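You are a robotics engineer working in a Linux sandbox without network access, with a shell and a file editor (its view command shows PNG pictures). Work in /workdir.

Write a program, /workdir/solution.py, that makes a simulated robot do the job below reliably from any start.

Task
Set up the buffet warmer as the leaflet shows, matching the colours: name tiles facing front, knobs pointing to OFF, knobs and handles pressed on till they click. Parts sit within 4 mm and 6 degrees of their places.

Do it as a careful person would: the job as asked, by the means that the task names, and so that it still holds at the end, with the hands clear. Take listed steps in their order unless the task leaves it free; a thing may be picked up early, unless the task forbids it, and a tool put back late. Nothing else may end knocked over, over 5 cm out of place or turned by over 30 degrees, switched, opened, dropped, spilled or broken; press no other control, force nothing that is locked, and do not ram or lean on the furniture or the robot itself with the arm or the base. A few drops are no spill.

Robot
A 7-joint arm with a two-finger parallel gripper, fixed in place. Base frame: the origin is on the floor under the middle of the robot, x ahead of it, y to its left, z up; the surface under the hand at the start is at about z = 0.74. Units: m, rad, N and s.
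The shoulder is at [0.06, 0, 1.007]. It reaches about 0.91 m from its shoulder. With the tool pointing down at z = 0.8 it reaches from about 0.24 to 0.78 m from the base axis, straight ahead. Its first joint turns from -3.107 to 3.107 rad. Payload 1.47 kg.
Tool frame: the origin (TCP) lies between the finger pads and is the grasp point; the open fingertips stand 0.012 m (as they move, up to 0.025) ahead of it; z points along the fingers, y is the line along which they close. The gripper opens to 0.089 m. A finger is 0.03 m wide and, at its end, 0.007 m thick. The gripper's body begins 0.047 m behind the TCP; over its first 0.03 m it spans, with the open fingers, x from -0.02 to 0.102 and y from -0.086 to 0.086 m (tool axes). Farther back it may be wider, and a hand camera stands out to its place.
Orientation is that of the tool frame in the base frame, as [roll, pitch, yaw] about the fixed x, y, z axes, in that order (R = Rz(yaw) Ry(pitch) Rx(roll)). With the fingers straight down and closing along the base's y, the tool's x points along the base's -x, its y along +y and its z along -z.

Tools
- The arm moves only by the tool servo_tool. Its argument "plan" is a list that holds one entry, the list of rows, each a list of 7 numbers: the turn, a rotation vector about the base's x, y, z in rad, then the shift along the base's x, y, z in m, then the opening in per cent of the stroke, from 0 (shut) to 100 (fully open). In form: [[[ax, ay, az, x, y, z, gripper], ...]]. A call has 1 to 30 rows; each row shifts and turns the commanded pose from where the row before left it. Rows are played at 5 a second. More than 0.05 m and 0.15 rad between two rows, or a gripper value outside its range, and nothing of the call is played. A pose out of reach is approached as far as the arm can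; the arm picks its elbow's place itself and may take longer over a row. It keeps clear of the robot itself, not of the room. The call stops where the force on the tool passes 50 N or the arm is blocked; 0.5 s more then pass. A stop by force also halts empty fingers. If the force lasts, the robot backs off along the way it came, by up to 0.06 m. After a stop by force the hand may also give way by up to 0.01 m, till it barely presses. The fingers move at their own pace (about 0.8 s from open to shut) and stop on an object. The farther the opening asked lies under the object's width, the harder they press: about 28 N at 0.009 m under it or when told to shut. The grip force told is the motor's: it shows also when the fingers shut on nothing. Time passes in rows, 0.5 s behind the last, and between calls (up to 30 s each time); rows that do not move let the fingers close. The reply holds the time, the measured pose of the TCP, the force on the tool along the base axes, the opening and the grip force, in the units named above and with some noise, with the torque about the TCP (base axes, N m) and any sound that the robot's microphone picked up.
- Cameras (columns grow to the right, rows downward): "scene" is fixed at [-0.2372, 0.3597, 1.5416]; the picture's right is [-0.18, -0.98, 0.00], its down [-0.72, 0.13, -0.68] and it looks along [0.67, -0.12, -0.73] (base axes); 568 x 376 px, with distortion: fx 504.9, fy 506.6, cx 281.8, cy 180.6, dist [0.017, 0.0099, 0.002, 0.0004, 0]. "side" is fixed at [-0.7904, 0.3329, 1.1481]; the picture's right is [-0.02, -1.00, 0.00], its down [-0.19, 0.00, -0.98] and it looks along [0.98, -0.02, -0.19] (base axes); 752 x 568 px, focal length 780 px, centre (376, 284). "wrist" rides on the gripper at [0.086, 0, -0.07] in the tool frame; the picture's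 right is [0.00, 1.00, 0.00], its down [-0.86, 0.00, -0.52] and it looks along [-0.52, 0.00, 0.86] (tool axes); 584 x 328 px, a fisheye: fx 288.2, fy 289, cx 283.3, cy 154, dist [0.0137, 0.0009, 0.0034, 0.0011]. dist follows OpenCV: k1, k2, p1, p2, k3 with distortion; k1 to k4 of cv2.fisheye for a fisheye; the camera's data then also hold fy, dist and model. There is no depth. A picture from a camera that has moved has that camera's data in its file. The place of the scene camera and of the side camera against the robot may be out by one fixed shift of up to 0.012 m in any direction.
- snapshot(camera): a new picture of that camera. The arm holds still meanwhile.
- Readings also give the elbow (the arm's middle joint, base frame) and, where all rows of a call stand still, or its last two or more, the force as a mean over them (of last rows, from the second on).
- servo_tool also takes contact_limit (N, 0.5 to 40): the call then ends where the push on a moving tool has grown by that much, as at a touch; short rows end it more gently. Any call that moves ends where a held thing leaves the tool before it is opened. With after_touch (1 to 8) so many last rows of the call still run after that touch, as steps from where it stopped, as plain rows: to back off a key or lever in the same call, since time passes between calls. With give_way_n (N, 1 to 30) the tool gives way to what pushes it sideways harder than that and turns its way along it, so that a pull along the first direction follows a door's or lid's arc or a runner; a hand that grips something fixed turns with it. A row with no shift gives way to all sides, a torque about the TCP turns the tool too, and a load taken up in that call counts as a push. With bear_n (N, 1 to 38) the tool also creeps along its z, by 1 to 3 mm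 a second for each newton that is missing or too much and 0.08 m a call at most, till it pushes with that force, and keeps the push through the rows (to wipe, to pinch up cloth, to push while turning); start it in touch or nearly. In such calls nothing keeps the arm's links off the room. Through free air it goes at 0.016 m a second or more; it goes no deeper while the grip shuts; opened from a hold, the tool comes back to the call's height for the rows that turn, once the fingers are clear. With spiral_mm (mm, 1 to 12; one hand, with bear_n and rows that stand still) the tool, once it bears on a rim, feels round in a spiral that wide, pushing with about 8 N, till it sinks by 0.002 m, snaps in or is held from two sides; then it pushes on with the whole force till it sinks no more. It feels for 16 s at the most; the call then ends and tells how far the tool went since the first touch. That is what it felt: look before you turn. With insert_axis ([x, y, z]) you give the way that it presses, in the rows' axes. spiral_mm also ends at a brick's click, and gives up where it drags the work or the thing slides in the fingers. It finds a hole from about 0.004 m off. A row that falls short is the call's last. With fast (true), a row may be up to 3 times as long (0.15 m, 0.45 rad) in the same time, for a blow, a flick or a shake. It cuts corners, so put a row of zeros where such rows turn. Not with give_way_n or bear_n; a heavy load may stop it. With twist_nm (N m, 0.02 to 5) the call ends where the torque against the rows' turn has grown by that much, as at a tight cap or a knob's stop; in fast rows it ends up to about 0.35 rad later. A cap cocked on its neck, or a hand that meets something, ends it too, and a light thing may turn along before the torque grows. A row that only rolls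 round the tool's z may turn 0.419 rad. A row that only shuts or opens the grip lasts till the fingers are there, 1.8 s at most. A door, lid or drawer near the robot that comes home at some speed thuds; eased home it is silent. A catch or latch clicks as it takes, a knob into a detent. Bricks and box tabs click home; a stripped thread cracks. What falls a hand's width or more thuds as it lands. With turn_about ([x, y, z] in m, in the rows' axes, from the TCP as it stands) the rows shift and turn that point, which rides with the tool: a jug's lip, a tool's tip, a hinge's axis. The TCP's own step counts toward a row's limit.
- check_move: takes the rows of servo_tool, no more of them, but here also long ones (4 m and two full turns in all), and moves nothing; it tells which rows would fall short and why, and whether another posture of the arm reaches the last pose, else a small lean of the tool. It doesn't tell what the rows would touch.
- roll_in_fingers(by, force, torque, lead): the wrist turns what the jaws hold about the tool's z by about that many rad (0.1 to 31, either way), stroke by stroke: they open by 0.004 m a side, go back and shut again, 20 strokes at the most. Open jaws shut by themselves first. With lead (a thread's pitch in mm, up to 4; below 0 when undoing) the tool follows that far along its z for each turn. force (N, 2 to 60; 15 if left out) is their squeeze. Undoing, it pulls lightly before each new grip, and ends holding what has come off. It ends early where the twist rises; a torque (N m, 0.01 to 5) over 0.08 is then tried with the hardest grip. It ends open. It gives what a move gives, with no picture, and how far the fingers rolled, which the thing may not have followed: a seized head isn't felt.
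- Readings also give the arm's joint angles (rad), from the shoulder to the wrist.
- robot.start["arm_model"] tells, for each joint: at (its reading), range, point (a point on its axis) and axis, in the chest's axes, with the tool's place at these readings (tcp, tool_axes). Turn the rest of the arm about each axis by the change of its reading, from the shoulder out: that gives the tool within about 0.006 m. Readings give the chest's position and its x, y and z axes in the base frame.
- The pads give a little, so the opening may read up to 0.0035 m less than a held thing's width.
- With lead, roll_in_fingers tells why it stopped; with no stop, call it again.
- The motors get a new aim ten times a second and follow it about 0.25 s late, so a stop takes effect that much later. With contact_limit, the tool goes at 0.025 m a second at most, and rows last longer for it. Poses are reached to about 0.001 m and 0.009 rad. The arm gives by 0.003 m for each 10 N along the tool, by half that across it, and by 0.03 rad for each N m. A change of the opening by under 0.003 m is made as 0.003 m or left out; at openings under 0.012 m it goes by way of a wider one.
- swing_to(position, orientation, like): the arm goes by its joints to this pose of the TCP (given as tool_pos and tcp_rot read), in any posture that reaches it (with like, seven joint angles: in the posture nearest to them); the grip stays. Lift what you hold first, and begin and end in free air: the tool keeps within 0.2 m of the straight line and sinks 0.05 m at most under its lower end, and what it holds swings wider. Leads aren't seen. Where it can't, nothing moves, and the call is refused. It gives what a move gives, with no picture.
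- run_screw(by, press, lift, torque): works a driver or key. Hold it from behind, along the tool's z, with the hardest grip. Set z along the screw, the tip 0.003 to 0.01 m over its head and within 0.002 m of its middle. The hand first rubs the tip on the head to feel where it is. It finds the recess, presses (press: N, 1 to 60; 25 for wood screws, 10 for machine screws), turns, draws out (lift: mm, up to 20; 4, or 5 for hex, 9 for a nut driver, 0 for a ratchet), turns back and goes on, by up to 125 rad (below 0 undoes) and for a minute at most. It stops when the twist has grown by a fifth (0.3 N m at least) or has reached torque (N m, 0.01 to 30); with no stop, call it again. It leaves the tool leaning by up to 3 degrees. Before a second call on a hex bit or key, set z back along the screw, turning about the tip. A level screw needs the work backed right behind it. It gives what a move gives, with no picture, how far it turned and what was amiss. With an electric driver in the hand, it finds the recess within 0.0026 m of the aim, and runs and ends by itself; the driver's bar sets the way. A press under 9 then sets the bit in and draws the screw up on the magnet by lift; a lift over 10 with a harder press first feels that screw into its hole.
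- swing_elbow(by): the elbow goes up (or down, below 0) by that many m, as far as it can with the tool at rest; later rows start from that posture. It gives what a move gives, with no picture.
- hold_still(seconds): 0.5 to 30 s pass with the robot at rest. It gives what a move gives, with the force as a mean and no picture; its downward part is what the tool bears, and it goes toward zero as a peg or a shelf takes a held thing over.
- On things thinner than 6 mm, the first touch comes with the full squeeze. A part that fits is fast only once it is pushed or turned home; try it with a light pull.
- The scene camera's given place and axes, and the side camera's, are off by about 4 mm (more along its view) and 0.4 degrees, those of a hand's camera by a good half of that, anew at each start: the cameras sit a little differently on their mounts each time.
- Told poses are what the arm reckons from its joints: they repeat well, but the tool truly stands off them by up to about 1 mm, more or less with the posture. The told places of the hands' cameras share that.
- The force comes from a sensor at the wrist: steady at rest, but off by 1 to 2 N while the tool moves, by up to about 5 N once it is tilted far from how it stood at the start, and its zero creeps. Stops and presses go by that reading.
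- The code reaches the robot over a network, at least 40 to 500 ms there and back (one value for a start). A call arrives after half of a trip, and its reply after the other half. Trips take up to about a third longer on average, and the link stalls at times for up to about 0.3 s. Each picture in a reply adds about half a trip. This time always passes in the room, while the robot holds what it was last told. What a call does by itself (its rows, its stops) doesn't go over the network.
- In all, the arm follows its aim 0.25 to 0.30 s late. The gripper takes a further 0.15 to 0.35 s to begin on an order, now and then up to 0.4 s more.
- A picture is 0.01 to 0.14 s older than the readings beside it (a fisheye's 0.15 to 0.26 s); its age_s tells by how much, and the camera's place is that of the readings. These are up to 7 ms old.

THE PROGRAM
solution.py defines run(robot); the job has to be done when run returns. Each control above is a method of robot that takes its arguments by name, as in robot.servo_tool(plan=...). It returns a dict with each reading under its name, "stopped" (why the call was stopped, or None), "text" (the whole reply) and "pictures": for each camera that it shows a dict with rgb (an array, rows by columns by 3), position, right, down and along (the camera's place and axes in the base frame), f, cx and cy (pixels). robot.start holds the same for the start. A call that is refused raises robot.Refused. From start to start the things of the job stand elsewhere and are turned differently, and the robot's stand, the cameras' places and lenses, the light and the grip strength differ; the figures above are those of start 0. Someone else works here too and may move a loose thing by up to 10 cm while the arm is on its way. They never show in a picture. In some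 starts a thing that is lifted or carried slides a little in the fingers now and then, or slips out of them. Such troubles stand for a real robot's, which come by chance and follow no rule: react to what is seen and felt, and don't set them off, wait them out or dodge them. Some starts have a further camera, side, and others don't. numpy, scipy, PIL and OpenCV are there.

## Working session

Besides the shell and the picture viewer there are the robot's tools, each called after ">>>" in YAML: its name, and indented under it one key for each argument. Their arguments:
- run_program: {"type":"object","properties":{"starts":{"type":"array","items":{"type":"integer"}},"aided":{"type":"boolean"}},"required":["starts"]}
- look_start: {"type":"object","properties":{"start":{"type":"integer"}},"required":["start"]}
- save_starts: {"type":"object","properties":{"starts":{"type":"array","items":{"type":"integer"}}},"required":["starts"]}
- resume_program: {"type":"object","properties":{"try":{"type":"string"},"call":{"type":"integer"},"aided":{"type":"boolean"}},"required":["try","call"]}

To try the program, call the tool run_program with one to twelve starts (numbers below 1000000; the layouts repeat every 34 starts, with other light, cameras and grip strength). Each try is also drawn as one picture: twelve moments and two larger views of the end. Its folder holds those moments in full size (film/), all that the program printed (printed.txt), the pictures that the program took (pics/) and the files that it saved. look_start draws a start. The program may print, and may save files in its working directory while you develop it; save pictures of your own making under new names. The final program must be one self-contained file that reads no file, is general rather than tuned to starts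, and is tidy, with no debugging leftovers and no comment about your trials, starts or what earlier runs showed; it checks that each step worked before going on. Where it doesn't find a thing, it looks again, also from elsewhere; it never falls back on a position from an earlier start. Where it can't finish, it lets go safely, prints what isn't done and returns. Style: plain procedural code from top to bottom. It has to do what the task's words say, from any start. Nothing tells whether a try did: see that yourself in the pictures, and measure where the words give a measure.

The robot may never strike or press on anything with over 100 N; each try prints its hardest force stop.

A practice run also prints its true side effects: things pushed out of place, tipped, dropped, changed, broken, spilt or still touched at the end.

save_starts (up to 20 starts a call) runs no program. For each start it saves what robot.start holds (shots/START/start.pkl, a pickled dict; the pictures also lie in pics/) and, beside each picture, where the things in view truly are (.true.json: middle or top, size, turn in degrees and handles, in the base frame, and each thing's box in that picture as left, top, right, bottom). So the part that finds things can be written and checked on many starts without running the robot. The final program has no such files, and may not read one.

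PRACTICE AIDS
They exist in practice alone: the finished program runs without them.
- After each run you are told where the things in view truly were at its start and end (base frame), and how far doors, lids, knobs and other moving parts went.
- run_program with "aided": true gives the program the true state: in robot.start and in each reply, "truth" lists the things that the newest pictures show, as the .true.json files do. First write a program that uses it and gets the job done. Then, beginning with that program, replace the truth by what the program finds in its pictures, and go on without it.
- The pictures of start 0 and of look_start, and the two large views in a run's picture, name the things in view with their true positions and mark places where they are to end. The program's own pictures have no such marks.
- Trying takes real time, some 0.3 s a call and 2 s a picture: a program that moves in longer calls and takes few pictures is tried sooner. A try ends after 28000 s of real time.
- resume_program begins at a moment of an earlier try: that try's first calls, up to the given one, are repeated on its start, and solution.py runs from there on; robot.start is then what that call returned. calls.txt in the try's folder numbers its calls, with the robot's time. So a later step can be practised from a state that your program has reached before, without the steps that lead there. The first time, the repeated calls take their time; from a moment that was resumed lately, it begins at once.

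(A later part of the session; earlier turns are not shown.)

```bash
cd /workdir; cat src/c_cam.py src/d_fit.py
```

```text
# ---------------------------------------------------------------- cameras

def camera_pose(picture):
    """The camera's told pose: x to the picture's right, y down, z along the view."""
    return frame(picture["position"], picture["along"], np.array(picture["right"], float))


def ramp(x, zero, one):
    return np.clip((x - zero) / (one - zero), 0, 1)


def paint_maps(rgb, white):
    """For each of PAINTS, how well each pixel agrees with it (0 to 1). `white` is the colour of the steel top."""
    r, g, b = np.moveaxis(cv2.GaussianBlur(rgb.astype(np.float32), (0, 0), 0.8) / white + 0.03, -1, 0)
    red, blue = np.log(r / g), np.log(b / g)
    grey = ramp(red - blue, 0.4, 0.18) * ramp(abs(red + blue), 0.35, 0.15)
    maps = (ramp(blue, -0.75, -1.15) * ramp(abs(red - 0.22), 0.35, 0.2), ramp(red + blue, 0.27, 0.55) * ramp(red, 0.2, 0.4),
            ramp(red, -0.06, -0.28) * ramp(blue, -0.05, -0.25), grey * ramp(g, 0.42, 0.62),
            np.maximum(grey * ramp(g, 0.85, 0.6), ramp(r + g + b, 0.75, 0.5)),
            ramp(red - blue, 0.18, 0.4) * ramp(abs(red + blue - 0.05), 0.35, 0.2) * ramp(g, 0.9, 0.65))
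    return {paint: values.astype(np.float32) for paint, values in zip(PAINTS, maps)}


def new_view(picture, on_hand):
    """A picture with its camera's data and with what the hand hides in it."""
    view = SimpleNamespace(rgb=picture["rgb"], told=camera_pose(picture), on_hand=on_hand, tool=S.tool,
                           focus=np.array([picture["f"], picture.get("fy", picture["f"])]),
                           centre=np.array([picture["cx"], picture["cy"]]), dist=picture.get("dist", np.zeros(5)),
                           fisheye=picture.get("model") == "fisheye", gap=S.gap)
    return prepared(view)


def prepared(view):
    rgb = view.rgb
    pixels = rgb.reshape(-1, 3)
    rank = np.argsort(pixels[:, 1])
    bright = pixels[rank[int(0.75 * len(rank)):int(0.95 * len(rank))]].mean(0) / 1.22
    view.white = S.white if view.on_hand and S.white is not None else bright
    view.smooth = cv2.GaussianBlur(rgb.astype(np.float32), (0, 0), 0.6) / np.float32(view.white)
    view.paint = paint_maps(rgb, view.white)
    view.fingers = solids([(view.tool, [("box", 1000 * np.array(centre), 1000 * np.array(half))
                                        for centre, half in finger_boxes(view.gap)])])
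    view.lit = np.zeros(rgb.shape[:2], np.uint8)
    view.lit[3:-3, 3:-3] = 1
    if view.fisheye:
        columns, rows = np.meshgrid(np.arange(rgb.shape[1]), np.arange(rgb.shape[0]))
        view.lit[np.hypot(columns - view.centre[0], rows - view.centre[1]) > 1.03 * view.focus[0]] = 0
    view.open = view.lit.copy()
    for T, half in zip(view.fingers.poses, view.fingers.halves):
        corners = project(view, carry(T, box_points((0, 0, 0), half + 0.001, 0.02)))
        cv2.fillConvexPoly(view.open, cv2.convexHull(corners.astype(np.int32)), 0)
    return view


def eye(view):
    """The camera's true pose, as far as it is known."""
    return view.told @ S.mount_error if view.on_hand else view.told


def project(view, points):
    """Pixels (column, row) of points."""
    T, k = eye(view), view.dist
    x, y, z = np.moveaxis((points - T[:3, 3]) @ T[:3, :3], -1, 0)
    if view.fisheye:
        radius = np.hypot(x, y) + 1e-12
        angle = np.arctan2(radius, z)
        scale = angle * np.polyval([k[3], k[2], k[1], k[0], 1], angle ** 2) / radius
        a, b = x * scale, y * scale
    else:
        x, y = x / np.maximum(z, 0.01), y / np.maximum(z, 0.01)
        r2 = np.minimum(x * x + y * y, 4)
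        scale = np.polyval([k[4], k[1], k[0], 1], r2)
        a = x * scale + 2 * k[2] * x * y + k[3] * (r2 + 2 * x * x)
        b = y * scale + 2 * k[3] * x * y + k[2] * (r2 + 2 * y * y)
    return np.stack([a, b], -1) * view.focus + view.centre


def sample(image, pixels):
    """The values of an image at a 2D array of pixels."""
    return cv2.remap(image, pixels.astype(np.float32), None, cv2.INTER_LINEAR)


def snapshot(camera="wrist"):
    return new_view(S.robot.snapshot(camera=camera)["pictures"][camera], camera == "wrist")


def look(target, distance, lean=0.0, roll=0.0):
    """Take a picture of a point from about a distance, looking down and to the back by about `lean`.

    The point shows above the middle of the picture, clear of the fingers.
    """
    goals, costs = [], []
    for more_lean in (0, 0.2, 0.4, 0.6, -0.2):
        for more_roll in (0, -0.3, 0.3, -0.6, 0.6):
            for further in (1, 1.15, 1.35):
                outward = unit((target - S.shoulder) * [1, 1, 0])
                sight = unit(np.tan(lean) * S.back + np.tan(more_lean) * outward - UP)
                camera = frame(target - further * distance * sight, sight, np.cross(S.back, UP))
                goals.append(camera @ spin(roll + more_roll) @ pose(turn=(-0.18, 0, 0)) @ np.linalg.inv(S.mount))
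                costs.append(3 * abs(more_lean) + 2 * abs(more_roll) + 4 * (further - 1))
    q, strains = postures(goals)
    costs, room, hand = strains + costs, obstacles(), hand_and_load()
    for k in np.argsort(costs)[:30]:
        if np.isfinite(costs[k]) and clearance(q[k], room, hand) > 0.035:
            try:
                travel(goals[k], q[k])
                return snapshot()
            except Failed:
                continue
    raise Failed("there is no place to look from")



# ---------------------------------------------------------------- fitting shapes to pictures

def crossed(points, camera, room, grow=0.0, beyond=False):
    """Which sight lines pass through a solid between the camera and their points (or also beyond them)."""
    halves = np.maximum(room.halves + grow, 1e-6)[:, None]
    start = (camera - room.poses[:, None, :3, 3]) @ room.poses[:, :3, :3] / halves
    along = (points - camera) @ room.poses[:, :3, :3] / halves + 1e-12
    first, last = (-np.sign(along) - start) / along, (np.sign(along) - start) / along
    rounded = np.column_stack([room.discs | room.bowls] * 2 + [room.bowls])[:, None]
    a, b = (along * along * rounded).sum(2) + 1e-12, (along * start * rounded).sum(2)
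    square = b * b - a * ((start * start * rounded).sum(2) - 1)
    root = np.sqrt(np.maximum(square, 0))
    first, last = np.maximum(first.max(2), (-b - root) / a), np.minimum(last.min(2), (-b + root) / a)
    return ((first < last) & (last > 0) & (beyond | (first < 1))).any(0)


def edges(shapes, camera, spacing):
    """Points and tangents along the edges and the outlines of solids, seen from a camera in their frame."""
    points, tangents = [], []

    def line(a, b):
        count = max(int(np.linalg.norm(b - a) / spacing), 2)
        points.append(a + np.outer((np.arange(count) + 0.5) / count, b - a))
        tangents.append(np.tile(b - a, (count, 1)))

    def ellipse(middle, a, b):
        count = max(int(np.pi * (np.linalg.norm(a) + np.linalg.norm(b)) / spacing), 16)
        angles = np.arange(count) * 2 * np.pi / count
        points.append(middle + np.outer(np.cos(angles), a) + np.outer(np.sin(angles), b))
        tangents.append(np.outer(np.cos(angles), b) - np.outer(np.sin(angles), a))

    for form, centre, half in shapes:
        centre, (x, y, z) = np.array(centre) / 1000, np.diag(half) / 1000
        levels = (centre + z, centre - z) if half[2] else (centre,)
        if form == "box":
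            for a, b in ((x, y), (y, -x), (-x, -y), (-y, x)):
                for level in levels:
                    line(level + a - b, level + a + b)
                if half[2]:
                    line(centre + a + b - z, centre + a + b + z)
        elif form == "disc":
            for level in levels:
                ellipse(level, x, y)
            to_camera = camera - centre
            opening = np.arccos(min(x[0] / np.hypot(*to_camera[:2]), 1))
            for angle in (heading(to_camera) - opening, heading(to_camera) + opening) if half[2] else ():
                side = centre + x * np.cos(angle) + y * np.sin(angle)
                line(side - z, side + z)
        else:
            sizes = np.array(half) / 1000
            sight = frame((0, 0, 0), (camera - centre) / sizes, np.array([1.0, 0.1, 0.1]))
            ellipse(centre, sight[:3, 0] * sizes, sight[:3, 1] * sizes)
    return np.vstack(points), unit(np.vstack(tangents))


def occluders(thing):
    bodies = [(other.pose, shapes_of(other)) for other in S.things if other is not thing and other.kind not in ("table", "unseen")]
    return solids([(np.eye(4), SHAPES["knob"]), (thing.pose, shapes_of(thing)[len(SHAPES[thing.kind]):]), *bodies])


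def silhouette(thing, view, others):
    """For each paint of a thing, the visible points of its outline (own frame) and their outward directions."""
    camera = eye(view)[:3, 3]
    local = carry(np.linalg.inv(thing.pose), camera)
    body = solids([(thing.pose, SHAPES[thing.kind])])
    for paint, _, rounding, shapes in LOOKS[thing.kind]:
        shapes = [(form, centre, np.subtract(half, rounding)) for form, centre, half in shapes]
        points, tangents = edges(shapes, local, max(4 * np.linalg.norm(local) / view.focus[0], 0.002))
        across, own = unit(np.cross(tangents, points - local)), solids([(np.eye(4), shapes)])
        left, right = (crossed(points + side * across, local, own, beyond=True) for side in (3e-4, -3e-4))
        outward = (across * np.where(left, -1, 1)[:, None])[left != right]
        if not len(outward):
            continue
        points = points[left != right] + outward * rounding / 1000
        placed = carry(thing.pose, points)
        keep = sample(view.lit, project(view, placed)[None])[0] > 0
        keep &= ~(crossed(placed, camera, view.fingers, 0.001) | crossed(placed, camera, body, -0.003)
                  | crossed(placed + 0.003 * unit(camera - placed), camera, others))
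        if keep.any():
            yield thing.colour if paint == "own" else paint, points[keep], outward[keep]


def find_edges(view, paint, points, outward, reach):
    """Search the picture across an outline. Returns where its edge is, its normals, and how sure each point is."""
    pixels = project(view, points)
    tangents = unit(project(view, points + 1e-4 * np.cross(outward, unit(points - eye(view)[:3, 3]))) - pixels)
    normals = tangents[:, ::-1] * [1, -1]
    normals *= np.sign(((project(view, points + 1e-4 * outward) - pixels) * normals).sum(1))[:, None]
    steps = np.arange(-reach - 3, reach + 3.1, 0.5)
    lines = [pixels[:, None] + steps[:, None] * normals[:, None] + aside * tangents[:, None] for aside in (-1.3, 0, 1.3)]
    colour = np.mean([sample(view.smooth, line) for line in lines], 0)
    painted = np.mean([sample(view.paint[paint], line) for line in lines], 0)
    slope = np.linalg.norm(colour[:, 8:-4] - colour[:, 4:-8] + colour[:, 7:-5] - colour[:, 5:-7], axis=2)
    inside = np.maximum(painted[:, :-12], painted[:, 2:-10])
    outside = np.minimum(painted[:, 12:], painted[:, 10:-2])
    steps, rows = steps[6:-6], np.arange(len(points))
    peak = (slope[:, 1:-1] >= slope[:, :-2]) & (slope[:, 1:-1] > slope[:, 2:])
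    merit = (np.minimum(slope, 0.5) ** 0.5 * (0.1 + inside) * (1.25 - outside) * np.exp(-0.5 * (steps / reach) ** 2))
    k = np.argmax(merit[:, 1:-1] * peak, 1) + 1
    before, at, after = slope[rows, k - 1], slope[rows, k], slope[rows, k + 1]
    offset = steps[k] + np.clip(0.25 * (before - after) / np.minimum(before - 2 * at + after, -1e-6), -0.5, 0.5)
    sure = peak[rows, k - 1] * ramp(at, 0.05, 0.15) * inside[rows, k] * (1 - 0.5 * outside[rows, k])
    return pixels + offset[:, None] * normals, normals, sure


def fit(thing, views, spread, reaches=(8, 4, 2), about=None, calibrate=False):
    """Move a thing's pose till its outline lies on the edges in the views.

    `spread` is how far it may be off: shifts along and turns about the axes of the pose `about` (the base axes
    at the thing, if left out). With `calibrate` the hand camera's mounting is corrected as well.
    Returns the share of the outline that the pictures bear out.
    """
    start, mount = thing.pose, S.mount_error
    others, about = occluders(thing), pose(start[:3, 3]) if about is None else about
    spread = np.r_[spread, np.array([0.003, 0.003, 0.006] + [0.006] * 3) * calibrate]
    free, x = np.flatnonzero(spread), np.zeros(12)

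    def apply(x):
        thing.pose = about @ pose(x[:3], x[3:6]) @ np.linalg.inv(about) @ start
        S.mount_error = mount @ pose(x[6:9], x[9:])

    def misses(x):
        apply(x)
        return np.concatenate([((project(view, carry(thing.pose, points)) - pixels) * normals).sum(1)
                               for view, points, pixels, normals, _ in found])

    for reach in reaches:
        found = [(view, points, *find_edges(view, paint, carry(thing.pose, points), outward @ thing.pose[:3, :3].T, reach))
                 for view in views for paint, points, outward in silhouette(thing, view, others)]
        if sum(len(entry[1]) for entry in found) < 12:
            return 0.0
        sure, miss = np.concatenate([entry[4] for entry in found]), misses(x)
        J = np.column_stack([(misses(x + 1e-5 * np.eye(12)[k]) - miss) / 1e-5 for k in free])
        step, prior = np.zeros(len(free)), 1 / spread[free] ** 2
        for width in np.array([1, 0.5, 0.25, 0.25, 0.25]) * reach:
            weights = sure / (1 + ((miss + J @ step) / width) ** 2) ** 2
            step = -np.linalg.solve(J.T @ (weights[:, None] * J) + np.diag(prior), J.T @ (weights * miss) + prior * x[free])
        x[free] += step
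        miss = misses(x)
    return float(np.mean(sure * np.exp(-0.5 * miss ** 2)))


def paint_at(paint, points, views):
    """How well some points agree with a paint, in the mean over the views that show them."""
    count, total = 1e-6, 0.0
    for view in views:
        pixels = project(view, points.reshape(1, -1, 3))
        shown = sample(view.open, pixels)
        count, total = count + shown, total + shown * sample(view.paint[paint], pixels)
    return (total / count).reshape(points.shape[:-1])


def colour_of(thing, views):
    points = carry(thing.pose, part_points(thing.kind))
    return max(COLOURS, key=lambda colour: paint_at(colour, points, views).mean())


def read_pointer(knob, views):
    """Turn a knob's pose so that its y axis follows the red pointer. Returns whether the pointer was seen."""
    x, y = np.meshgrid(*[np.linspace(-0.013, 0.013, 66)] * 2)
    top, radius = carry(knob.pose, np.stack([x, y, 0 * x + 0.0202], -1)), np.hypot(x, y)
    count, redness = 1e-6, 0.0
    for view in views:
        pixels = project(view, top)
        shown = sample(view.open, pixels) * (unit(eye(view)[:3, 3] - top[33, 33]) @ knob.pose[:3, 2]) ** 2
        red, green, blue = np.moveaxis(sample(view.smooth, pixels), -1, 0)
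        count, redness = count + shown, redness + shown * (2 * red - green - blue) / (red + green + blue + 0.1)
    redness = np.where(radius < 0.0125, redness / count, 0)
    redness = np.maximum(redness - np.median(redness[radius < 0.0125]), 0)
    spots = np.column_stack([x.ravel(), y.ravel()])
    bearing = redness.ravel() ** 2 @ unit(spots)
    weights = (ramp(redness, 0.2 * redness.max(), 0.5 * redness.max()) * (radius > 0.003)).ravel()
    weights *= (spots @ unit(bearing) > 0) & (abs(spots @ unit(bearing[::-1] * [1, -1])) < 0.0045)
    if redness.max() < 0.08 or not weights.any():
        return False
    middle = np.average(spots, 0, weights)
    lengthwise = np.linalg.eigh(np.cov(spots.T, aweights=weights, bias=True))[1][:, 1]
    knob.pose = knob.pose @ spin(heading(unit(middle) + lengthwise * np.sign(lengthwise @ middle)) - np.pi / 2)
    return True
```

```bash
cd /workdir; cat src/e_search.py src/f_survey.py src/g_plan.py src/h_work.py
```

```text
# ---------------------------------------------------------------- searching

# The ways in which a part may rest on the table, each with the turns that look different.
STANDING, RACKED, ON_SIDE = np.eye(4), pose((0, 0, 0.012)), pose((0, 0.023, 0.0095), (np.pi / 2, 0, 0))
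RESTS = {"handle": [(STANDING, (0, 3.1)), (ON_SIDE, (0, 6.2))], "knob": [(STANDING, (0, 0))],
         "crock": [(STANDING, (0, 0))], "lid": [(STANDING, (0, 0))],
         "tile": [(RACKED, (-1.57, 1.5))], "spoon": [(RACKED, (-1.57, 1.5))]}


def new_area(centre, half_sizes, views, cell=0.003):
    """A level rectangle about a pose, cut into cells, with the views in which it is searched."""
    x, y = np.meshgrid(*(np.arange(-half, half, cell) for half in half_sizes))
    return SimpleNamespace(pose=centre, cells=np.stack([x, y, 0 * x], -1), cell=cell, views=views, layers={})


def layer(area, height):
    """For each paint, how far the views agree (-1 to 1) that the area's cells have it at a height."""
    key = round(height, 3)
    if key not in area.layers:
        points = carry(area.pose, area.cells + height * UP)
        count, total = 0.3, dict.fromkeys(PAINTS, 0.0)
        for view in area.views:
            pixels = project(view, points)
            shown = sample(view.open, pixels).astype(np.float32)
            count = count + shown
            for paint in PAINTS:
                total[paint] = total[paint] + shown * (2 * sample(view.paint[paint], pixels) - 1)
        area.layers[key] = {paint: total[paint] / count for paint in PAINTS}
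    return area.layers[key]


def candidates(kind, colour, area, rest, turns):
    """Poses of a thing that rests in the area, turned by an angle within `turns`, with their scores, best first.

    A cut through the thing must show its paint just inside its outline, and not just outside.
    """
    radius = np.linalg.norm(carry(rest, look_points(kind))[:, :2], axis=1).max()
    span = np.arange(-int(radius / area.cell) - 4, int(radius / area.cell) + 5) * area.cell
    x, y = np.meshgrid(span, span)
    angles, scores = np.arange(turns[0], turns[1] + 1e-6, 1.5 * area.cell / radius), []
    for angle in angles:
        parts = []
        for paint, heights, _, shapes in LOOKS[kind]:
            tall = [(form, centre, (*half[:2], half[2] + 20 * (half[2] < 1))) for form, centre, half in shapes]
            for height in carry(rest, np.outer(heights, UP) / 1000)[:, 2]:
                cut = np.column_stack([x.ravel(), y.ravel(), np.full(x.size, height)])
                depth = distances(cut, solids([(spin(angle) @ rest, tall)])).min(0).reshape(x.shape)
                inside = (depth < 0.4 * area.cell).astype(np.uint8)
                inner = inside - cv2.erode(inside, np.ones((3, 3)))
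                outer = cv2.dilate(inside, np.ones((5, 5))) - inside
                kernel = (inner / inner.sum() - outer / outer.sum()) / 2
                parts.append(cv2.filter2D(layer(area, height)[colour if paint == "own" else paint], -1, kernel,
                                          borderType=cv2.BORDER_CONSTANT))
        scores.append(np.mean(parts, 0))
    best, which = np.max(scores, 0), np.argmax(scores, 0)
    for _ in range(40):
        row, column = np.unravel_index(best.argmax(), best.shape)
        yield area.pose @ pose(area.cells[row, column], angles[which[row, column]] * UP) @ rest, best[row, column]
        best[np.linalg.norm(area.cells - area.cells[row, column], axis=2) < 7 * area.cell] = -1


def look_points(kind):
    return np.vstack([box_points(centre, half, 1000) for *_, shapes in LOOKS[kind] for _, centre, half in shapes]) / 1000


def overlaps(thing):
    """Whether a part would stand in something that is known to be there."""
    others = [(other.pose, SHAPES[other.kind]) for other in S.things if other is not thing and other.kind != "unseen"]
    middles = np.array([centre for _, centre, _ in SHAPES[thing.kind]]) / 1000
    points = carry(thing.pose, np.vstack([part_points(thing.kind), middles]))
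    return distances(points, solids(others)).min() < -0.005 or distances(points[-len(middles):], solids(others)).min() < 0


def find_parts(kind, colour, area, count):
    """Look for up to `count` parts of a kind and colour that are not known yet; they are added to the known things."""
    found = []
    for rest, turns in RESTS[kind]:
        tried = 0
        for where, score in candidates(kind, colour, area, rest, turns):
            part = new_thing(kind, where, colour)
            part.racked = rest is RACKED
            if overlaps(part) or (colour and colour_of(part, area.views) != colour):
                continue
            found.append((score + fit(part, area.views, (0.005, 0.005, 0, 0, 0, 0.1 * (turns[1] > 0)), (4, 3, 2)), part))
            tried += 1
            if tried == count + 3:
                break
    parts = []
    for merit, part in sorted(found, key=lambda entry: -entry[0]):
        part.merit = merit
        if len(parts) < count and merit > (0.4 if kind == "crock" else 0.6) and not overlaps(part):
            if kind == "knob":
                read_pointer(part, area.views)
            parts.append(part)
            S.things.append(part)
    return parts


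def find_fixture(kind, area, rest, turns):
    """The warmer, the table or the leaflet where it shows best in an area, and how well it shows."""
    found = []
    for (where, score), _ in zip(candidates(kind, None, area, rest, turns), range(3)):
        thing = new_thing(kind, where)
        found.append((score + fit(thing, area.views, (0.02, 0.02, 0, 0, 0, 0.05), (8, 6, 4, 2)), thing))
    return max(found, key=lambda entry: entry[0])[::-1]


# ---------------------------------------------------------------- getting to know the table

def locate_warmer(views):
    """Find the warmer roughly, in the first pictures or else from above."""
    for attempt in range(6):
        area = pose((0.4, 0, S.table)), (0.6, 0.9)
        warmer, merit = max((find_fixture("warmer", new_area(*area, [view], 0.007), np.eye(4), (0, np.pi)) for view in views),
                            key=lambda entry: entry[1])
        if merit > 0.85:
            return warmer
        S.back = spin((0.8, 0, -0.8, 0.4, -0.4, 1.2)[attempt])[:3, 0]
        views = [look(0.4 * S.back + S.table * UP, 0.45, lean=0.3), snapshot("scene")]
    raise Failed("the warmer was not found")


def survey(shift=0.0):
    """Pictures of the whole table from above."""
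    spots = [(-0.36, -0.02, 0.15), (-0.1, -0.02, 0.15), (0.2, -0.02, 0.2), (0.48, -0.05, 0.45),
             (0.42, -0.2, 0.1), (0.18, -0.22, 0.3), (0.03, -0.22, -0.25), (-0.12, -0.22, 0.3), (-0.33, -0.2, 0)]
    return [look(carry(S.frame, np.array([x + shift, y, 0])), 0.43, lean) for x, y, lean in spots]


def learn_scene(views):
    """Find the warmer, the table and the leaflet, and calibrate the hand camera. Returns the survey's pictures."""
    unseen = new_thing("unseen", pose((0, 0, S.table + 0.1)))
    S.things = [unseen]
    S.warmer = warmer = locate_warmer(views)
    S.frame = warmer.pose @ spin(np.pi * (warmer.pose[:2, 1] @ warmer.pose[:2, 3] < 0))
    S.back = S.frame[:3, 1]
    S.table_top = new_thing("table", S.frame @ pose((0, -0.15, 0)))
    S.things += [warmer, S.table_top]
    views = survey()
    fit(warmer, views, (0.02, 0.02, 0, 0, 0, 0.1), (16, 8, 4))
    fit(warmer, views, (0.005, 0.005, 0.003, 0, 0, 0.02), (6, 3, 2), calibrate=True)
    S.table = warmer.pose[2, 3]
    S.frame[2, 3] = S.table
    table, merit = find_fixture("table", new_area(S.frame @ pose((0.2, -0.1, 0)), (0.85, 0.42), views, 0.006), np.eye(4), (-0.25, 0.25))
    print("table", merit)
    S.table_top.pose = table.pose
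    S.back = table.pose[:3, 1]
    S.leaflet, merit = find_fixture("leaflet", new_area(table.pose @ pose((0, -0.04, 0)), (0.65, 0.19), views, 0.006),
                                    pose(turn=(-0.52, 0, 0)), (-0.2, 0.2))
    print("leaflet", merit)
    S.things.append(S.leaflet)
    unseen.pose = pose((0, 0, S.table))
    views += [look(warmer.pose[:3, 3] + 0.076 * UP, 0.3, 0.25, roll) for roll in (1.3, -1.3)]
    if fit(warmer, views, (0.005, 0.005, 0.003, 0, 0, 0.02), (4, 2, 2), calibrate=True) < 0.5:
        raise Failed("the warmer does not show clearly")
    S.table = S.frame[2, 3] = S.table_top.pose[2, 3] = warmer.pose[2, 3]
    panel = np.array([(x, y, 0.032) for x in np.linspace(-0.2, 0.2, 21) for y in (-0.11, -0.12)])
    warmer.pose = max((warmer.pose, warmer.pose @ spin(np.pi)), key=lambda T: paint_at("dark", carry(T, panel), views).mean())
    return views


def learn_parts(views):
    """Find all loose parts; where some are missing, look again from elsewhere."""
    wanted = [("crock", colour, 1) for colour in COLOURS] + [("lid", None, 3)]
    wanted += [(kind, colour, 1) for kind in ("spoon", "tile") for colour in COLOURS] + [("handle", None, 2), ("knob", None, 3)]
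    for shift in (0.09, -0.07, None):
        area = new_area(S.table_top.pose, (0.63, 0.25), views)
        missing = 0
        for kind, colour, count in wanted:
            count -= len(parts_of(kind, colour))
            missing += count and count - len(find_parts(kind, colour, area, count))
        if not missing or shift is None:
            break
        views = survey(shift)
    if not missing:
        S.things = [thing for thing in S.things if thing.kind != "unseen"]


def parts_of(kind, colour):
    return [thing for thing in S.things if (thing.kind, thing.colour) == (kind, colour)]


def begin(robot):
    S.robot, S.opening, S.held, S.table, S.white, S.mount_error = robot, 100, None, TABLE_HEIGHT, None, np.eye(4)
    note(robot.start)
    load_arm(robot.start)
    pictures = robot.start["pictures"]
    S.mount = np.linalg.inv(S.tool) @ camera_pose(pictures["wrist"])
    views = [new_view(pictures["wrist"], True), new_view(pictures["scene"], False)]
    S.white = views[0].white
    return views


# ---------------------------------------------------------------- choosing a grip

def grip(point, closing, tilts, depth, width, lift, turns=(0,)):
    """How a kind of part is held: at a point of it, closing along some headings, with the hand tilted by some angles.

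    The fingertips reach `depth` beyond the point. `lift` frees the part from its seat. Turned by any of `turns`,
    the part is the same. Lengths are given in mm, angles in degrees.
    """
    return SimpleNamespace(point=np.array(point) / 1000, closing=np.radians(closing), tilts=np.radians(tilts),
                           depth=depth / 1000, width=width / 1000, lift=lift / 1000, turns=np.radians(turns))


AROUND = np.arange(0, 360, 15)
GRIPS = {
    "handle": grip((0, 0, 40.5), (90, 270), np.arange(-50, 51, 10), 14, 17, 22, (0, 180)),
    "knob": grip((0, 0, 13), AROUND, (0, -10, 10, -20, 20, -30, 30), 7, 30, 24),
    "crock": grip((45.5, 0, 66), (0, 180), (0, -15, 15, -30, 30, -40, 40), 10, 4.5, 62, AROUND),
    "lid": grip((0, 0, 39), (0,), np.arange(-50, 51, 10), 11, 29, 26, AROUND),
    "tile": grip((0, 0, 34), (0, 180), np.arange(-50, 51, 10), 12, 44, 26),
    "tile2": grip((0, 0, 37), (90, 270), np.arange(-40, 41, 10), 11, 6, 26),
    "spoon": grip((0, 0, 104), (0, 180), np.arange(-60, 61, 10), 14, 34, 50),
}
BACK_OFF = pose((0, 0, -0.07))


def holds(how):
    """The tool poses, in a part's frame, of a way of gripping it, each with its cost."""
    for closing in how.closing:
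        for tilt in how.tilts:
            ahead = how.depth - 0.012 * abs(np.sin(tilt)) - fingertip(how.width)
            yield (pose(how.point) @ spin(closing - np.pi / 2) @ pose(turn=(0, np.pi + tilt, 0)) @ pose((0, 0, ahead)),
                   0.8 * tilt ** 2)


def station_costs(goals, room, hand):
    """The postures for some tool poses and their costs, from the arm's strain and the room around the hand."""
    q, costs = postures(goals)
    for k in np.flatnonzero(np.isfinite(costs)):
        gap = clearance(q[k], room, hand, trust=2.5)
        costs[k] += 4 * ramp(gap, 0.016, 0) ** 2 if gap > 0.001 else np.inf
    return q, costs


def station(goal, q, lift, room, hand):
    """A tool pose with the postures back along the fingers and above it, or None if a way to them is not clear."""
    ways = follow(q, goal @ BACK_OFF), follow(q, shifted(goal, lift * UP))
    if any(way is None or clearance(way, room, hand, trust=2.5) < 0.001 for way in ways):
        return None
    return SimpleNamespace(tool=goal, at=q, back=ways[0][-1], above=ways[1][-1])


def plan_move(part, target, how, lift):
    """The best hold on a part that serves both to take it and to set it down at a target pose."""
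    options, room = list(holds(how)), obstacles(part)
    ends = []
    for where, play_room in ((part.pose, 0.016), (target, 0.006)):
        goals = np.array([where @ spin(turn) @ hold for hold, _ in options for turn in how.turns])
        hand = hand_points(how.width + play_room)
        q, costs = station_costs(goals, room, hand)
        ends.append((goals.reshape(len(options), -1, 4, 4), q.reshape(len(options), -1, 7), costs.reshape(len(options), -1), hand))
    for _ in range(60):
        total = ends[0][2].min(1) + ends[1][2].min(1) + [cost for _, cost in options]
        best, stations = total.argmin(), []
        if not np.isfinite(total[best]):
            break
        for (goals, q, costs, hand), rise in zip(ends, (how.lift, lift)):
            k = costs[best].argmin()
            stations.append(station(goals[best, k], q[best, k], rise, room, hand))
            if stations[-1] is None:
                costs[best, k] = np.inf
        if None not in stations:
            return SimpleNamespace(hold=options[best][0], take=stations[0], put=stations[1], cost=total[best])
    raise Failed("no grip reaches both it and its place")


# ---------------------------------------------------------------- taking and setting down

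def settle(goal):
    """Take out what is left of the way to a pose after a move."""
    step, turn = difference(S.tool, goal)
    if np.linalg.norm(step) > 0.0003 or np.linalg.norm(turn) > 0.003:
        arrived(glide(goal, rest=1))


def measure(part, views):
    """Refit a part that rests on the table. Returns how well the pictures bear it out."""
    turns = 0.1 * (part.kind in ("handle", "tile", "spoon"))
    support = fit(part, views, (0.005, 0.005, 0.0003, 0, 0, turns), (12, 6, 3, 2))
    if part.kind == "knob":
        read_pointer(part, views)
    return support


def measure_in_hand(part, view):
    part.pose = S.tool @ S.in_hand
    about = S.tool @ pose((0, 0, 0.012))
    support = fit(part, [view], (0.003, 0, 0.003, 0.03 * (part.kind == "crock"), 0.1, 0), (14, 8, 4, 2), about)
    if part.kind == "knob":
        read_pointer(part, [view])
    part.pose = S.tool @ S.in_hand
    return support


def take(part, plan, how):
    set_gap(how.width + 0.016)
    relative = np.linalg.inv(part.pose) @ plan.take.tool
    travel(plan.take.tool @ BACK_OFF, plan.take.back)
    relative = plan.hold if part.kind == "knob" else relative
    measure(part, [snapshot()])
    goal = part.pose @ relative
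    arrived(glide(goal @ pose((0, 0, -0.035)), rest=1))
    measure(part, [snapshot()])
    goal = part.pose @ relative
    settle(goal @ pose((0, 0, -0.035)))
    arrived(glide(goal, contact_limit=6))
    settle(goal)
    set_gap(0)
    S.held, S.in_hand = part, np.linalg.inv(plan.hold)
    if part.kind == "knob":
        S.in_hand = S.in_hand @ spin(heading((plan.hold @ np.linalg.inv(S.tool) @ part.pose)[:, 0]))
    if part.racked:
        S.things.append(new_thing(part.kind + " rack", part.pose))
        part.racked = False
    measure_in_hand(part, snapshot())
    arrived(glide(shifted(S.tool, how.lift * UP), pace=0.01, rest=1))
    measure_in_hand(part, snapshot())


def put(part, plan, how, place):
    turn = np.linalg.inv(S.warmer.pose @ place) @ plan.put.tool @ np.linalg.inv(plan.hold)
    travel(shifted(plan.put.tool, how.lift * UP), plan.put.above)
    view = snapshot()
    measure_in_hand(part, view)
    base = S.warmer.pose
    fit(S.warmer, [view], (0.002, 0.002, 0.001, 0, 0, 0.003), (6, 3, 2))
    goal = S.warmer.pose @ place @ turn @ np.linalg.inv(S.in_hand)
    settle(shifted(goal, (how.lift - 0.006) * UP))
    settle(shifted(goal, (how.lift - 0.006) * UP))
    glide(shifted(goal, -0.02 * UP), pace=0.002, contact_limit=4)
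    print("   above seat", 1000 * (S.tool[:3, 3] - goal[:3, 3]))
    if part.kind in ("handle", "knob"):
        if S.tool[2, 3] - goal[2, 3] > 0.005:
            play([np.zeros(6)] * 5, bear_n=12, spiral_mm=4, insert_axis=[0, 0, -1])
        for force in (8, 12, 16, 20, 25, 30, 36):
            if "snap" in play([np.zeros(6)] * 6, bear_n=force, insert_axis=[0, 0, -1])["text"]:
                break
        print("   above seat", force, 1000 * (S.tool[:3, 3] - goal[:3, 3]))
        play([np.zeros(6)] * 5, bear_n=2, insert_axis=[0, 0, -1])
    part.pose, S.held = S.warmer.pose @ place @ turn, None
    if part.kind in ("crock", "lid", "tile", "spoon"):
        part.pose = S.tool @ S.in_hand
    set_gap(how.width + 0.006)
    arrived(glide(S.tool @ BACK_OFF, rest=1))
    view = snapshot()
    fit(part, [view], (0.003, 0.003, 0.003, 0.02, 0.02, 0.05 * (part.kind in ("handle", "tile", "spoon"))), (8, 4, 2))
    S.warmer.pose = base


SEATS = {"knob": (30, -95, 32), "crock": (0, 0, 26), "lid": (0, 0, 90), "tile": (-27, -95, 32), "spoon": (0, 74, 40)}


def steps(order):
    jobs = [("handle", None, pose((x, 0, 0.076), (0, 0, np.pi / 2))) for x in (-0.2, 0.2)]
    for kind, seat in SEATS.items():
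        jobs += [(kind, colour if kind in ("crock", "tile", "spoon") else None, pose(np.add(seat, (x, 0, 0)) / 1000))
                 for x, colour in zip(WELLS, order)]
    return jobs
```

```bash
cd /workdir; cat dev/hooks.py dev/run_first.py dev/data.py dev/show.py dev/t16.py dev/t7.py; tail -30 runs/012_start7/log.txt; ls runs/012_start7
```

```text
import pickle,re,os
np.set_printoptions(precision=1,suppress=True,linewidth=190)
_LOG=open('log.txt','w',buffering=1); _N=[0]; _V=[]
def log(*a): print(*a,file=_LOG)
_print=print
def print(*a,**k):
    if 'file' not in k: _print(*a,file=_LOG)
    _print(*a,**k)
def rel(T,F=None):
    X=np.linalg.inv(S.warmer.pose if F is None else F)@T
    return '%s r%s'%(X[:3,3]*1e3,np.degrees(Rotation.from_matrix(X[:3,:3]).as_rotvec()))
_play=play
def play(rows,**o):
    a=S.tool; r=_play(rows,**o); _N[0]+=1
    if o or r['stopped'] or 'heard' in r['text'] or len(rows)==2 and S.opening==0 and not np.any(rows):
        extra=[l for l in r['text'].split('\n') if not re.match(r'(time_s|tool_pos|tcp_rot|force:|moment|finger_gap|grip_force|joint angles|elbow|chest|joints allow|mean force|stopped in|truth)',l)]
        log('    t%.0f play'%r['time_s'],o,'asked',np.sum(rows,0)[3:]*1e3,'went',(S.tool[:3,3]-a[:3,3])*1e3,'F',S.force,'gap %.1f'%(S.gap*1e3),'|',(r['stopped'] or '')[:60],' '.join(extra)[:260])
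    return r
_fit=fit
def fit(thing,views,*a,**k):
    P=thing.pose; s=_fit(thing,views,*a,**k)
    if len(views)<3 and getattr(S,'leaflet',None) is not None:
        F=S.tool if thing is S.held else S.warmer.pose; d,t=difference(P,thing.pose)
        log('    v%d fit %s %.2f'%(len(_V)-1,thing.kind,s),'d',d@F[:3,:3]*1e3,'t',np.degrees(t@F[:3,:3]),'in hand' if thing is S.held else rel(thing.pose))
        if _V: _V[-1].fits.append((thing.kind,thing.colour,P,thing.pose))
    return s
_snapshot=snapshot
def snapshot(camera='wrist'):
    v=_snapshot(camera)
    c=SimpleNamespace(**{k:x for k,x in vars(v).items() if k not in('smooth','paint','lit','open','fingers')})
    c.things=[SimpleNamespace(**vars(t),is_held=t is S.held) for t in S.things]; c.mount_error=S.mount_error; c.fits=[]; c.held=None if S.held is None else (S.held.kind,S.in_hand); _V.append(c)
    return v
def save_views(): pickle.dump((_V,S.mount),open('views.pkl','wb'))
_swing=swing
def swing(goal,q):
    a=S.joints; r=_swing(goal,q)
    if not r: log('    swing refused',a,q)
    elif abs(S.joints-q).max()>.3: log('    swing ended in',S.joints,'wanted',q)
    return r
_note=note
def note(r):
    S.reply=r; return _note(r)
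def true_of(part,r=None):
    T=(r or S.reply).get('truth') or []
    T=[t for t in T if part.kind==t['name'].split()[-1] and (part.colour is None or part.colour in t['name'])]
    if not T: return None
    mid=carry(part.pose,np.array([0,-.0225*(part.kind=='warmer'),dict(knob=10,crock=38,lid=23.5,tile=22,spoon=64,warmer=43)[part.kind]/1e3]))
    t=min(T,key=lambda t:np.linalg.norm(t['centre']-mid))
    return t,np.array(t['centre'])-mid,(t['yaw']-np.degrees(heading(part.pose[:,0]))+180)%360-180
def versus(part,tag,F):
    x=true_of(part)
    if x: log('      TRUE %s-est'%tag,x[1]@F[:3,:3]*1e3,'yaw %.1f tilt'%x[2],x[0]['tilt'])
_mih=measure_in_hand
def measure_in_hand(part,view):
    r=_mih(part,view); play([np.zeros(6)]) if 'truth' in S.reply else 0; versus(part,'in hand',S.tool); return r
def run(robot):
    try:
        learn_parts(learn_scene(begin(robot)))
        n=0
        for kind,colour,place in steps(COLOURS):
            part=[p for p in parts_of(kind,colour) if p.place is None and p.pose[2,2]>.9]
            if not part: continue
            part=part[0]; n+=1
            how=GRIPS['tile2' if kind=='tile' and colour!='red' else kind]
            try:
                plan=plan_move(part,S.warmer.pose@place,how,how.lift); print(kind,colour,'cost %.1f'%plan.cost,rel(plan.put.tool),plan.take.at,plan.put.at)
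                take(part,plan,how); put(part,plan,how,place); part.place=place; versus(part,'placed',S.warmer.pose); log(list(S.reply)) if n==1 else 0
            except Failed as e:
                print('FAILED',e)
                if S.held is not None: break
    finally: save_views()
import sys,time,pickle,glob; sys.path.insert(0,'/workdir'); sys.path.insert(0,'/workdir/dev')
import numpy as np, cv2
from truth import truth
from cam import start, save
np.set_printoptions(precision=2,suppress=True,linewidth=170)
IDS=[2,3,5,6,7,11,12,22,23,27]
def lib():
    import types; m=types.ModuleType('s')
    exec(compile(''.join(open(f).read() for f in sorted(glob.glob('/workdir/src/*.py'))),'/tmp/all.py','exec'),m.__dict__)
    open('/tmp/all.py','w').write(''.join(open(f).read() for f in sorted(glob.glob('/workdir/src/*.py'))))
    return m
def views(i):
    V,mount=pickle.load(open(f'/workdir/runs/008_start{i}/views.pkl','rb'))
    for v in V: v.smooth=cv2.GaussianBlur(v.rgb.astype(np.float32),(0,0),.6)
    return V,mount
def setup(m,i):
    """state + prepared views of data set i"""
    S=m.S; V,mount=views(i); st=start(i); m.note(st); m.load_arm(st); S.mount=mount; S.mount_error=np.eye(4); S.white=None; S.things=[]; S.held=None; S.table=.74
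    S.white=m.new_view(st['pictures']['wrist'],True).white
    for v in V: v.tool=v.told@np.linalg.inv(mount); m.prepared(v)
    return V
KINDS=dict(warmer='warmer',lid='lid',crock='crock',tile='tile',spoon='spoon',knob='knob')
def true_things(m,T):
    out=[]
    for t in T:
        k=[k for k in KINDS if k in t['name']][0]; c=t['name'].split()[0]
        P=m.pose(list(t['centre'][:2])+[t['foot_top_z'][0]],(0,0,np.radians(t['yaw'])))
        if k=='warmer': P=P@m.pose((0,.0225,0))
        out.append(m.new_thing(k,P,c if c in m.COLOURS else None)); out[-1].racked=k in('tile','spoon') and P[2,3]>.748
    return out
def overlay(m,v,things,sc=1.5,g=.6):
    im=cv2.resize((255*np.clip(v.rgb/v.white/2.0,0,1)**g).astype(np.uint8),None,fx=sc,fy=sc,interpolation=cv2.INTER_CUBIC)
    for t in things:
        if t.kind not in m.LOOKS: continue
        oth=[o for o in m.S.things if o is not t and o.kind not in ('table','wall','unseen')]
        for paint,p,o in m.silhouette(t,v,m.occluders(t)):
            for u,w in (m.project(v,m.carry(t.pose,p))+.5)*sc-.5: cv2.circle(im,(int(round(u)),int(round(w))),1 if sc>2.5 else 0,(0,255,255),-1)
    return im
def sheet(ims,f='/workdir/view/a.png',cols=2):
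    ims=list(ims)+[ims[0]*0]*(-len(ims)%cols)
    save(f,np.vstack([np.hstack(ims[i:i+cols]) for i in range(0,len(ims),cols)]),1)
# show.py run views... [-s scale] [-c cols] [-z] : pictures with fitted outlines (z: crop about the fitted thing)
from data import *
import argparse
ap=argparse.ArgumentParser(); ap.add_argument('run'); ap.add_argument('v',type=int,nargs='*'); ap.add_argument('-s',type=float,default=.9); ap.add_argument('-c',type=int,default=3); ap.add_argument('-z',type=int,default=0); ap.add_argument('-n',action='store_true')
def load(m,run):
    S=m.S; V,S.mount=pickle.load(open(glob.glob(f'/workdir/runs/{run}*')[0]+'/views.pkl','rb')); return V
def ready(m,v):
    m.S.white=v.white; m.S.mount_error=v.mount_error; m.S.things=v.things; return m.prepared(v)
if __name__=='__main__':
    a=ap.parse_args(); m=lib(); V=load(m,a.run); ims=[]
    for k in a.v:
        v=ready(m,V[k]); T=[]
        for kind,col,P0,P in v.fits:
            c=[t for t in v.things if t.kind==kind and t.colour==col]
            t=min(c,key=lambda t:np.linalg.norm(t.pose[:3,3]-P0[:3,3])) if c else m.new_thing(kind,P,col)
            if v.held and v.held[0]==kind: 
                h=[x for x in v.things if getattr(x,'is_held',0)]; t=h[0] if h else t
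            t.pose=P
            if not any(t is x for x in T): T.append(t)
        im=overlay(m,v,[] if a.n else T,a.s)
        if a.z:
            c=m.project(v,m.carry(T[0].pose,m.part_points(T[0].kind)).mean(0)) if T else np.array([283,200])
            o=(np.clip(c-a.z/2,0,[584-a.z,328-a.z])*a.s).astype(int); n=int(a.z*a.s)-1; im=im[o[1]:o[1]+n,o[0]:o[0]+n].copy()
        cv2.putText(im,str(k),(3,14),0,.5,(255,255,0),1); ims.append(im)
    sheet(ims,cols=a.c)
from data import *
m=lib(); S=m.S
SEAT=dict(knob=(.030,-.095,.033),crock=(0,0,.03),lid=(0,0,.095),tile=(-.027,-.095,.033),spoon=(0,.074,.04))
def scene(i):
    st=start(i); m.note(st); m.load_arm(st); S.held=None
    TT=true_things(m,truth(i)); w=[t for t in TT if t.kind=='warmer'][0]; S.warmer=w
    F=w.pose if w.pose[:3,1]@w.pose[:3,3]>0 else w.pose@m.spin(np.pi)
    R=m.pose(w.pose[:3,3],(0,0,-np.pi/4)); tl=[t for t in TT if t.kind=='tile']
    rev=F is not w.pose
    S.things=TT+[m.new_thing('table',R@m.pose((0,(.17 if rev else .12)-.235,0))),m.new_thing('leaflet',R@m.pose((.45,-.033 if rev else -.07,0),(-.52,0,0)))]
    TT+=[m.new_thing('handle',F@m.pose((x,-.14 if rev else -.175,0))) for x in (.03,.14)]; S.things+=TT[-2:]
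    return TT,w
if __name__=='__main__':
  for i in map(int,sys.argv[1:]):
    TT,w=scene(i); t0=time.time(); print(i)
    for kind in ('handle','knob','crock','lid','tile','spoon'):
        P=[t for t in TT if t.kind==kind]; out=[]
        if P[0].colour: P.sort(key=lambda t:m.COLOURS.index(t.colour))
        for k,t in enumerate(P):
            T=w.pose@(m.pose(((-.2,.2)[k],0,.076),(0,0,np.pi/2)) if kind=='handle' else m.pose(np.array(SEAT[kind])+(.125*(k-1),0,0)))
            try:
                p=m.plan_move(t,T,m.GRIPS[kind],m.GRIPS[kind].lift); X=np.linalg.inv(w.pose)@p.put.tool
                out.append('c%.1f tilt%2.0f cam%4.0f'%(p.cost,np.degrees(np.arccos(-X[2,2])),np.degrees(m.heading(X[:,0]))))
            except m.Failed: out.append('FAIL')
            t.pose=T; t.racked=False
        print('  %-6s'%kind,' | '.join(out))
    print('  %.0fs'%(time.time()-t0))
import sys,time; sys.path.insert(0,'/workdir'); sys.path.insert(0,'/workdir/dev')
import solution as s, numpy as np
from cam import start
from truth import truth
from scipy.spatial.transform import Rotation
class Fake:
    class Refused(Exception): pass
    def __init__(self,i):
        self.start=start(i); self.start['truth']=truth(i); self.q=np.array(self.start['joint angles'])
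    def rep(self,T): return dict(stopped=None,tool_pos=T[:3,3],tcp_rot=Rotation.from_matrix(T[:3,:3]).as_euler('xyz'),finger_gap=.089,force=[0,0,0],**{'joint angles':self.q})
    def servo_tool(self,plan,**k):
        T=s.forward(self.q[None])[0][0]; r=np.array(plan[0]).sum(0); G=s.pose(turn=r[:3])@T; G[:3,3]=T[:3,3]+r[3:6]
        self.q=s.follow(self.q,G)[-1]; print('  servo',r[3:6].round(2),end=''); return self.rep(G)
    def swing_to(self,position,orientation,like):
        self.q=np.array(like); print('  swing',self.q.round(2),end=''); return self.rep(s.forward(self.q[None])[0][0])
    def snapshot(self,camera): print(); return self.start
if __name__=='__main__':
    import os; os.chdir('/tmp')
    for i in (6,27): t=time.time(); s.run(Fake(i)); print(time.time()-t)
    t510 play {'contact_limit': 4} asked [  0.3   0.1 -40.6] went [ -0.3  -0.2 -10.3] F [-0.1  0.  -0.4] gap 44.1 | stopped in row 8: the force on the tool changed by as much a 
   above seat [-0.6 -0.3 10.3]
    v70 fit tile 0.61 d [-0.7  3.3 -2. ] t [-0.4 -0.2 -0.8] [-28.  -92.2  40.3] r[-0.3 -0.1 -0.6]
      TRUE placed-est [ 1.  -3.8 -8.8] yaw 0.9 tilt 0
tile green cost 1.4 [ 95.3 -95.   84.5] r[179.3  -0.   15.7] [ 0.5 -0.1  0.   2.7 -0.3  0.5  1.5] [ 0.3  0.5 -0.1  1.8 -0.2  0.8  1.2]
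    v71 fit tile 0.80 d [ 0.7 -0.6 -0. ] t [0.  0.  0.3] [-101.5 -261.9   12. ] r[0.  0.  5.6]
    v72 fit tile 0.87 d [ 0.4 -0.1  0. ] t [ 0.   0.  -0.2] [-101.2 -262.    12. ] r[0.  0.  5.4]
    t524 play {'contact_limit': 6} asked [  4.2  -3.8 -33.8] went [  4.4  -3.8 -34. ] F [ 0.3  0.3 -0.3] gap 21.8 |  
    t527 play {} asked [0. 0. 0.] went [-0.2  0.   0. ] F [ 0.2  0.3 -0.1] gap 5.9 |  
    v73 fit tile 0.70 d [ 2.1  0.  -0.3] t [-0.   1.2 -0. ] in hand
      TRUE in hand-est [-0.8  0.2  2. ] yaw -0.3 tilt 0
    v74 fit tile 0.67 d [-0.2 -0.   0.3] t [ 0.  -0.8 -0. ] in hand
      TRUE in hand-est [-1.  -0.4  1.8] yaw -0.2 tilt 0
    v75 fit tile 0.90 d [ 0.1 -0.   0.3] t [ 0.  -1.2 -0. ] in hand
      TRUE in hand-est [-1.2  0.4  2. ] yaw 0.4 tilt 0
    v75 fit warmer 0.70 d [ 0.3 -0.5  0.2] t [0. 0. 0.] [0. 0. 0.] r[0. 0. 0.]
    t540 play {'contact_limit': 4} asked [  0.2   0.3 -39.2] went [  0.5   0.1 -18.4] F [0.3 0.1 0.3] gap 5.9 | stopped in row 12: the force on the tool changed by as much  
   above seat [ 0.3 -0.2  0.8]
    v76 fit tile 0.87 d [-0.1 -0.4 -0.6] t [-0.3 -0.   0.7] [ 98.3 -95.3  32.2] r[-0.2 -0.1  0.5]
      TRUE placed-est [-0.1  0.2 -1.6] yaw -0.3 tilt 0
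spoon yellow cost 3.2 [-125.    69.   157.6] r[-116.4 -116.4  -20.5] [-0.2  0.1  0.   2.3  0.5  0.5 -1.1] [ 0.6  0.5  0.   1.6  0.1  0.6 -0.2]
    v77 fit spoon 0.78 d [ 0.3 -0.   0. ] t [0. 0. 1.] [ 175.7 -260.9   12. ] r[ 0.   0.  -8.4]
    v78 fit spoon 0.78 d [ 0.4 -0.4  0. ] t [0.  0.  0.4] [ 176.1 -261.3   12. ] r[ 0.   0.  -7.9]
    t557 play {'contact_limit': 6} asked [  9.6   6.8 -32.7] went [  9.6   6.5 -32.1] F [0.1 0.2 0. ] gap 49.9 |  
    t560 play {} asked [0. 0. 0.] went [ 0.6 -0.1 -0.1] F [0.2 0.2 0.2] gap 33.5 |  
    v79 fit spoon 0.64 d [3.3 0.  2.7] t [-0.   2.1 -0. ] in hand
      TRUE in hand-est [-0.7 -0.6  1.4] yaw 0.2 tilt 1
    v80 fit spoon 0.64 d [ 0.5 -0.  -1.1] t [-0.  -0.5 -0. ] in hand
      TRUE in hand-est [-0.8 -1.   2.5] yaw 0.2 tilt 1
FAILED there is no clear way for the arm
calls.txt
film
film.png
log.txt
pics
printed.txt
solution.py
views.pkl
```

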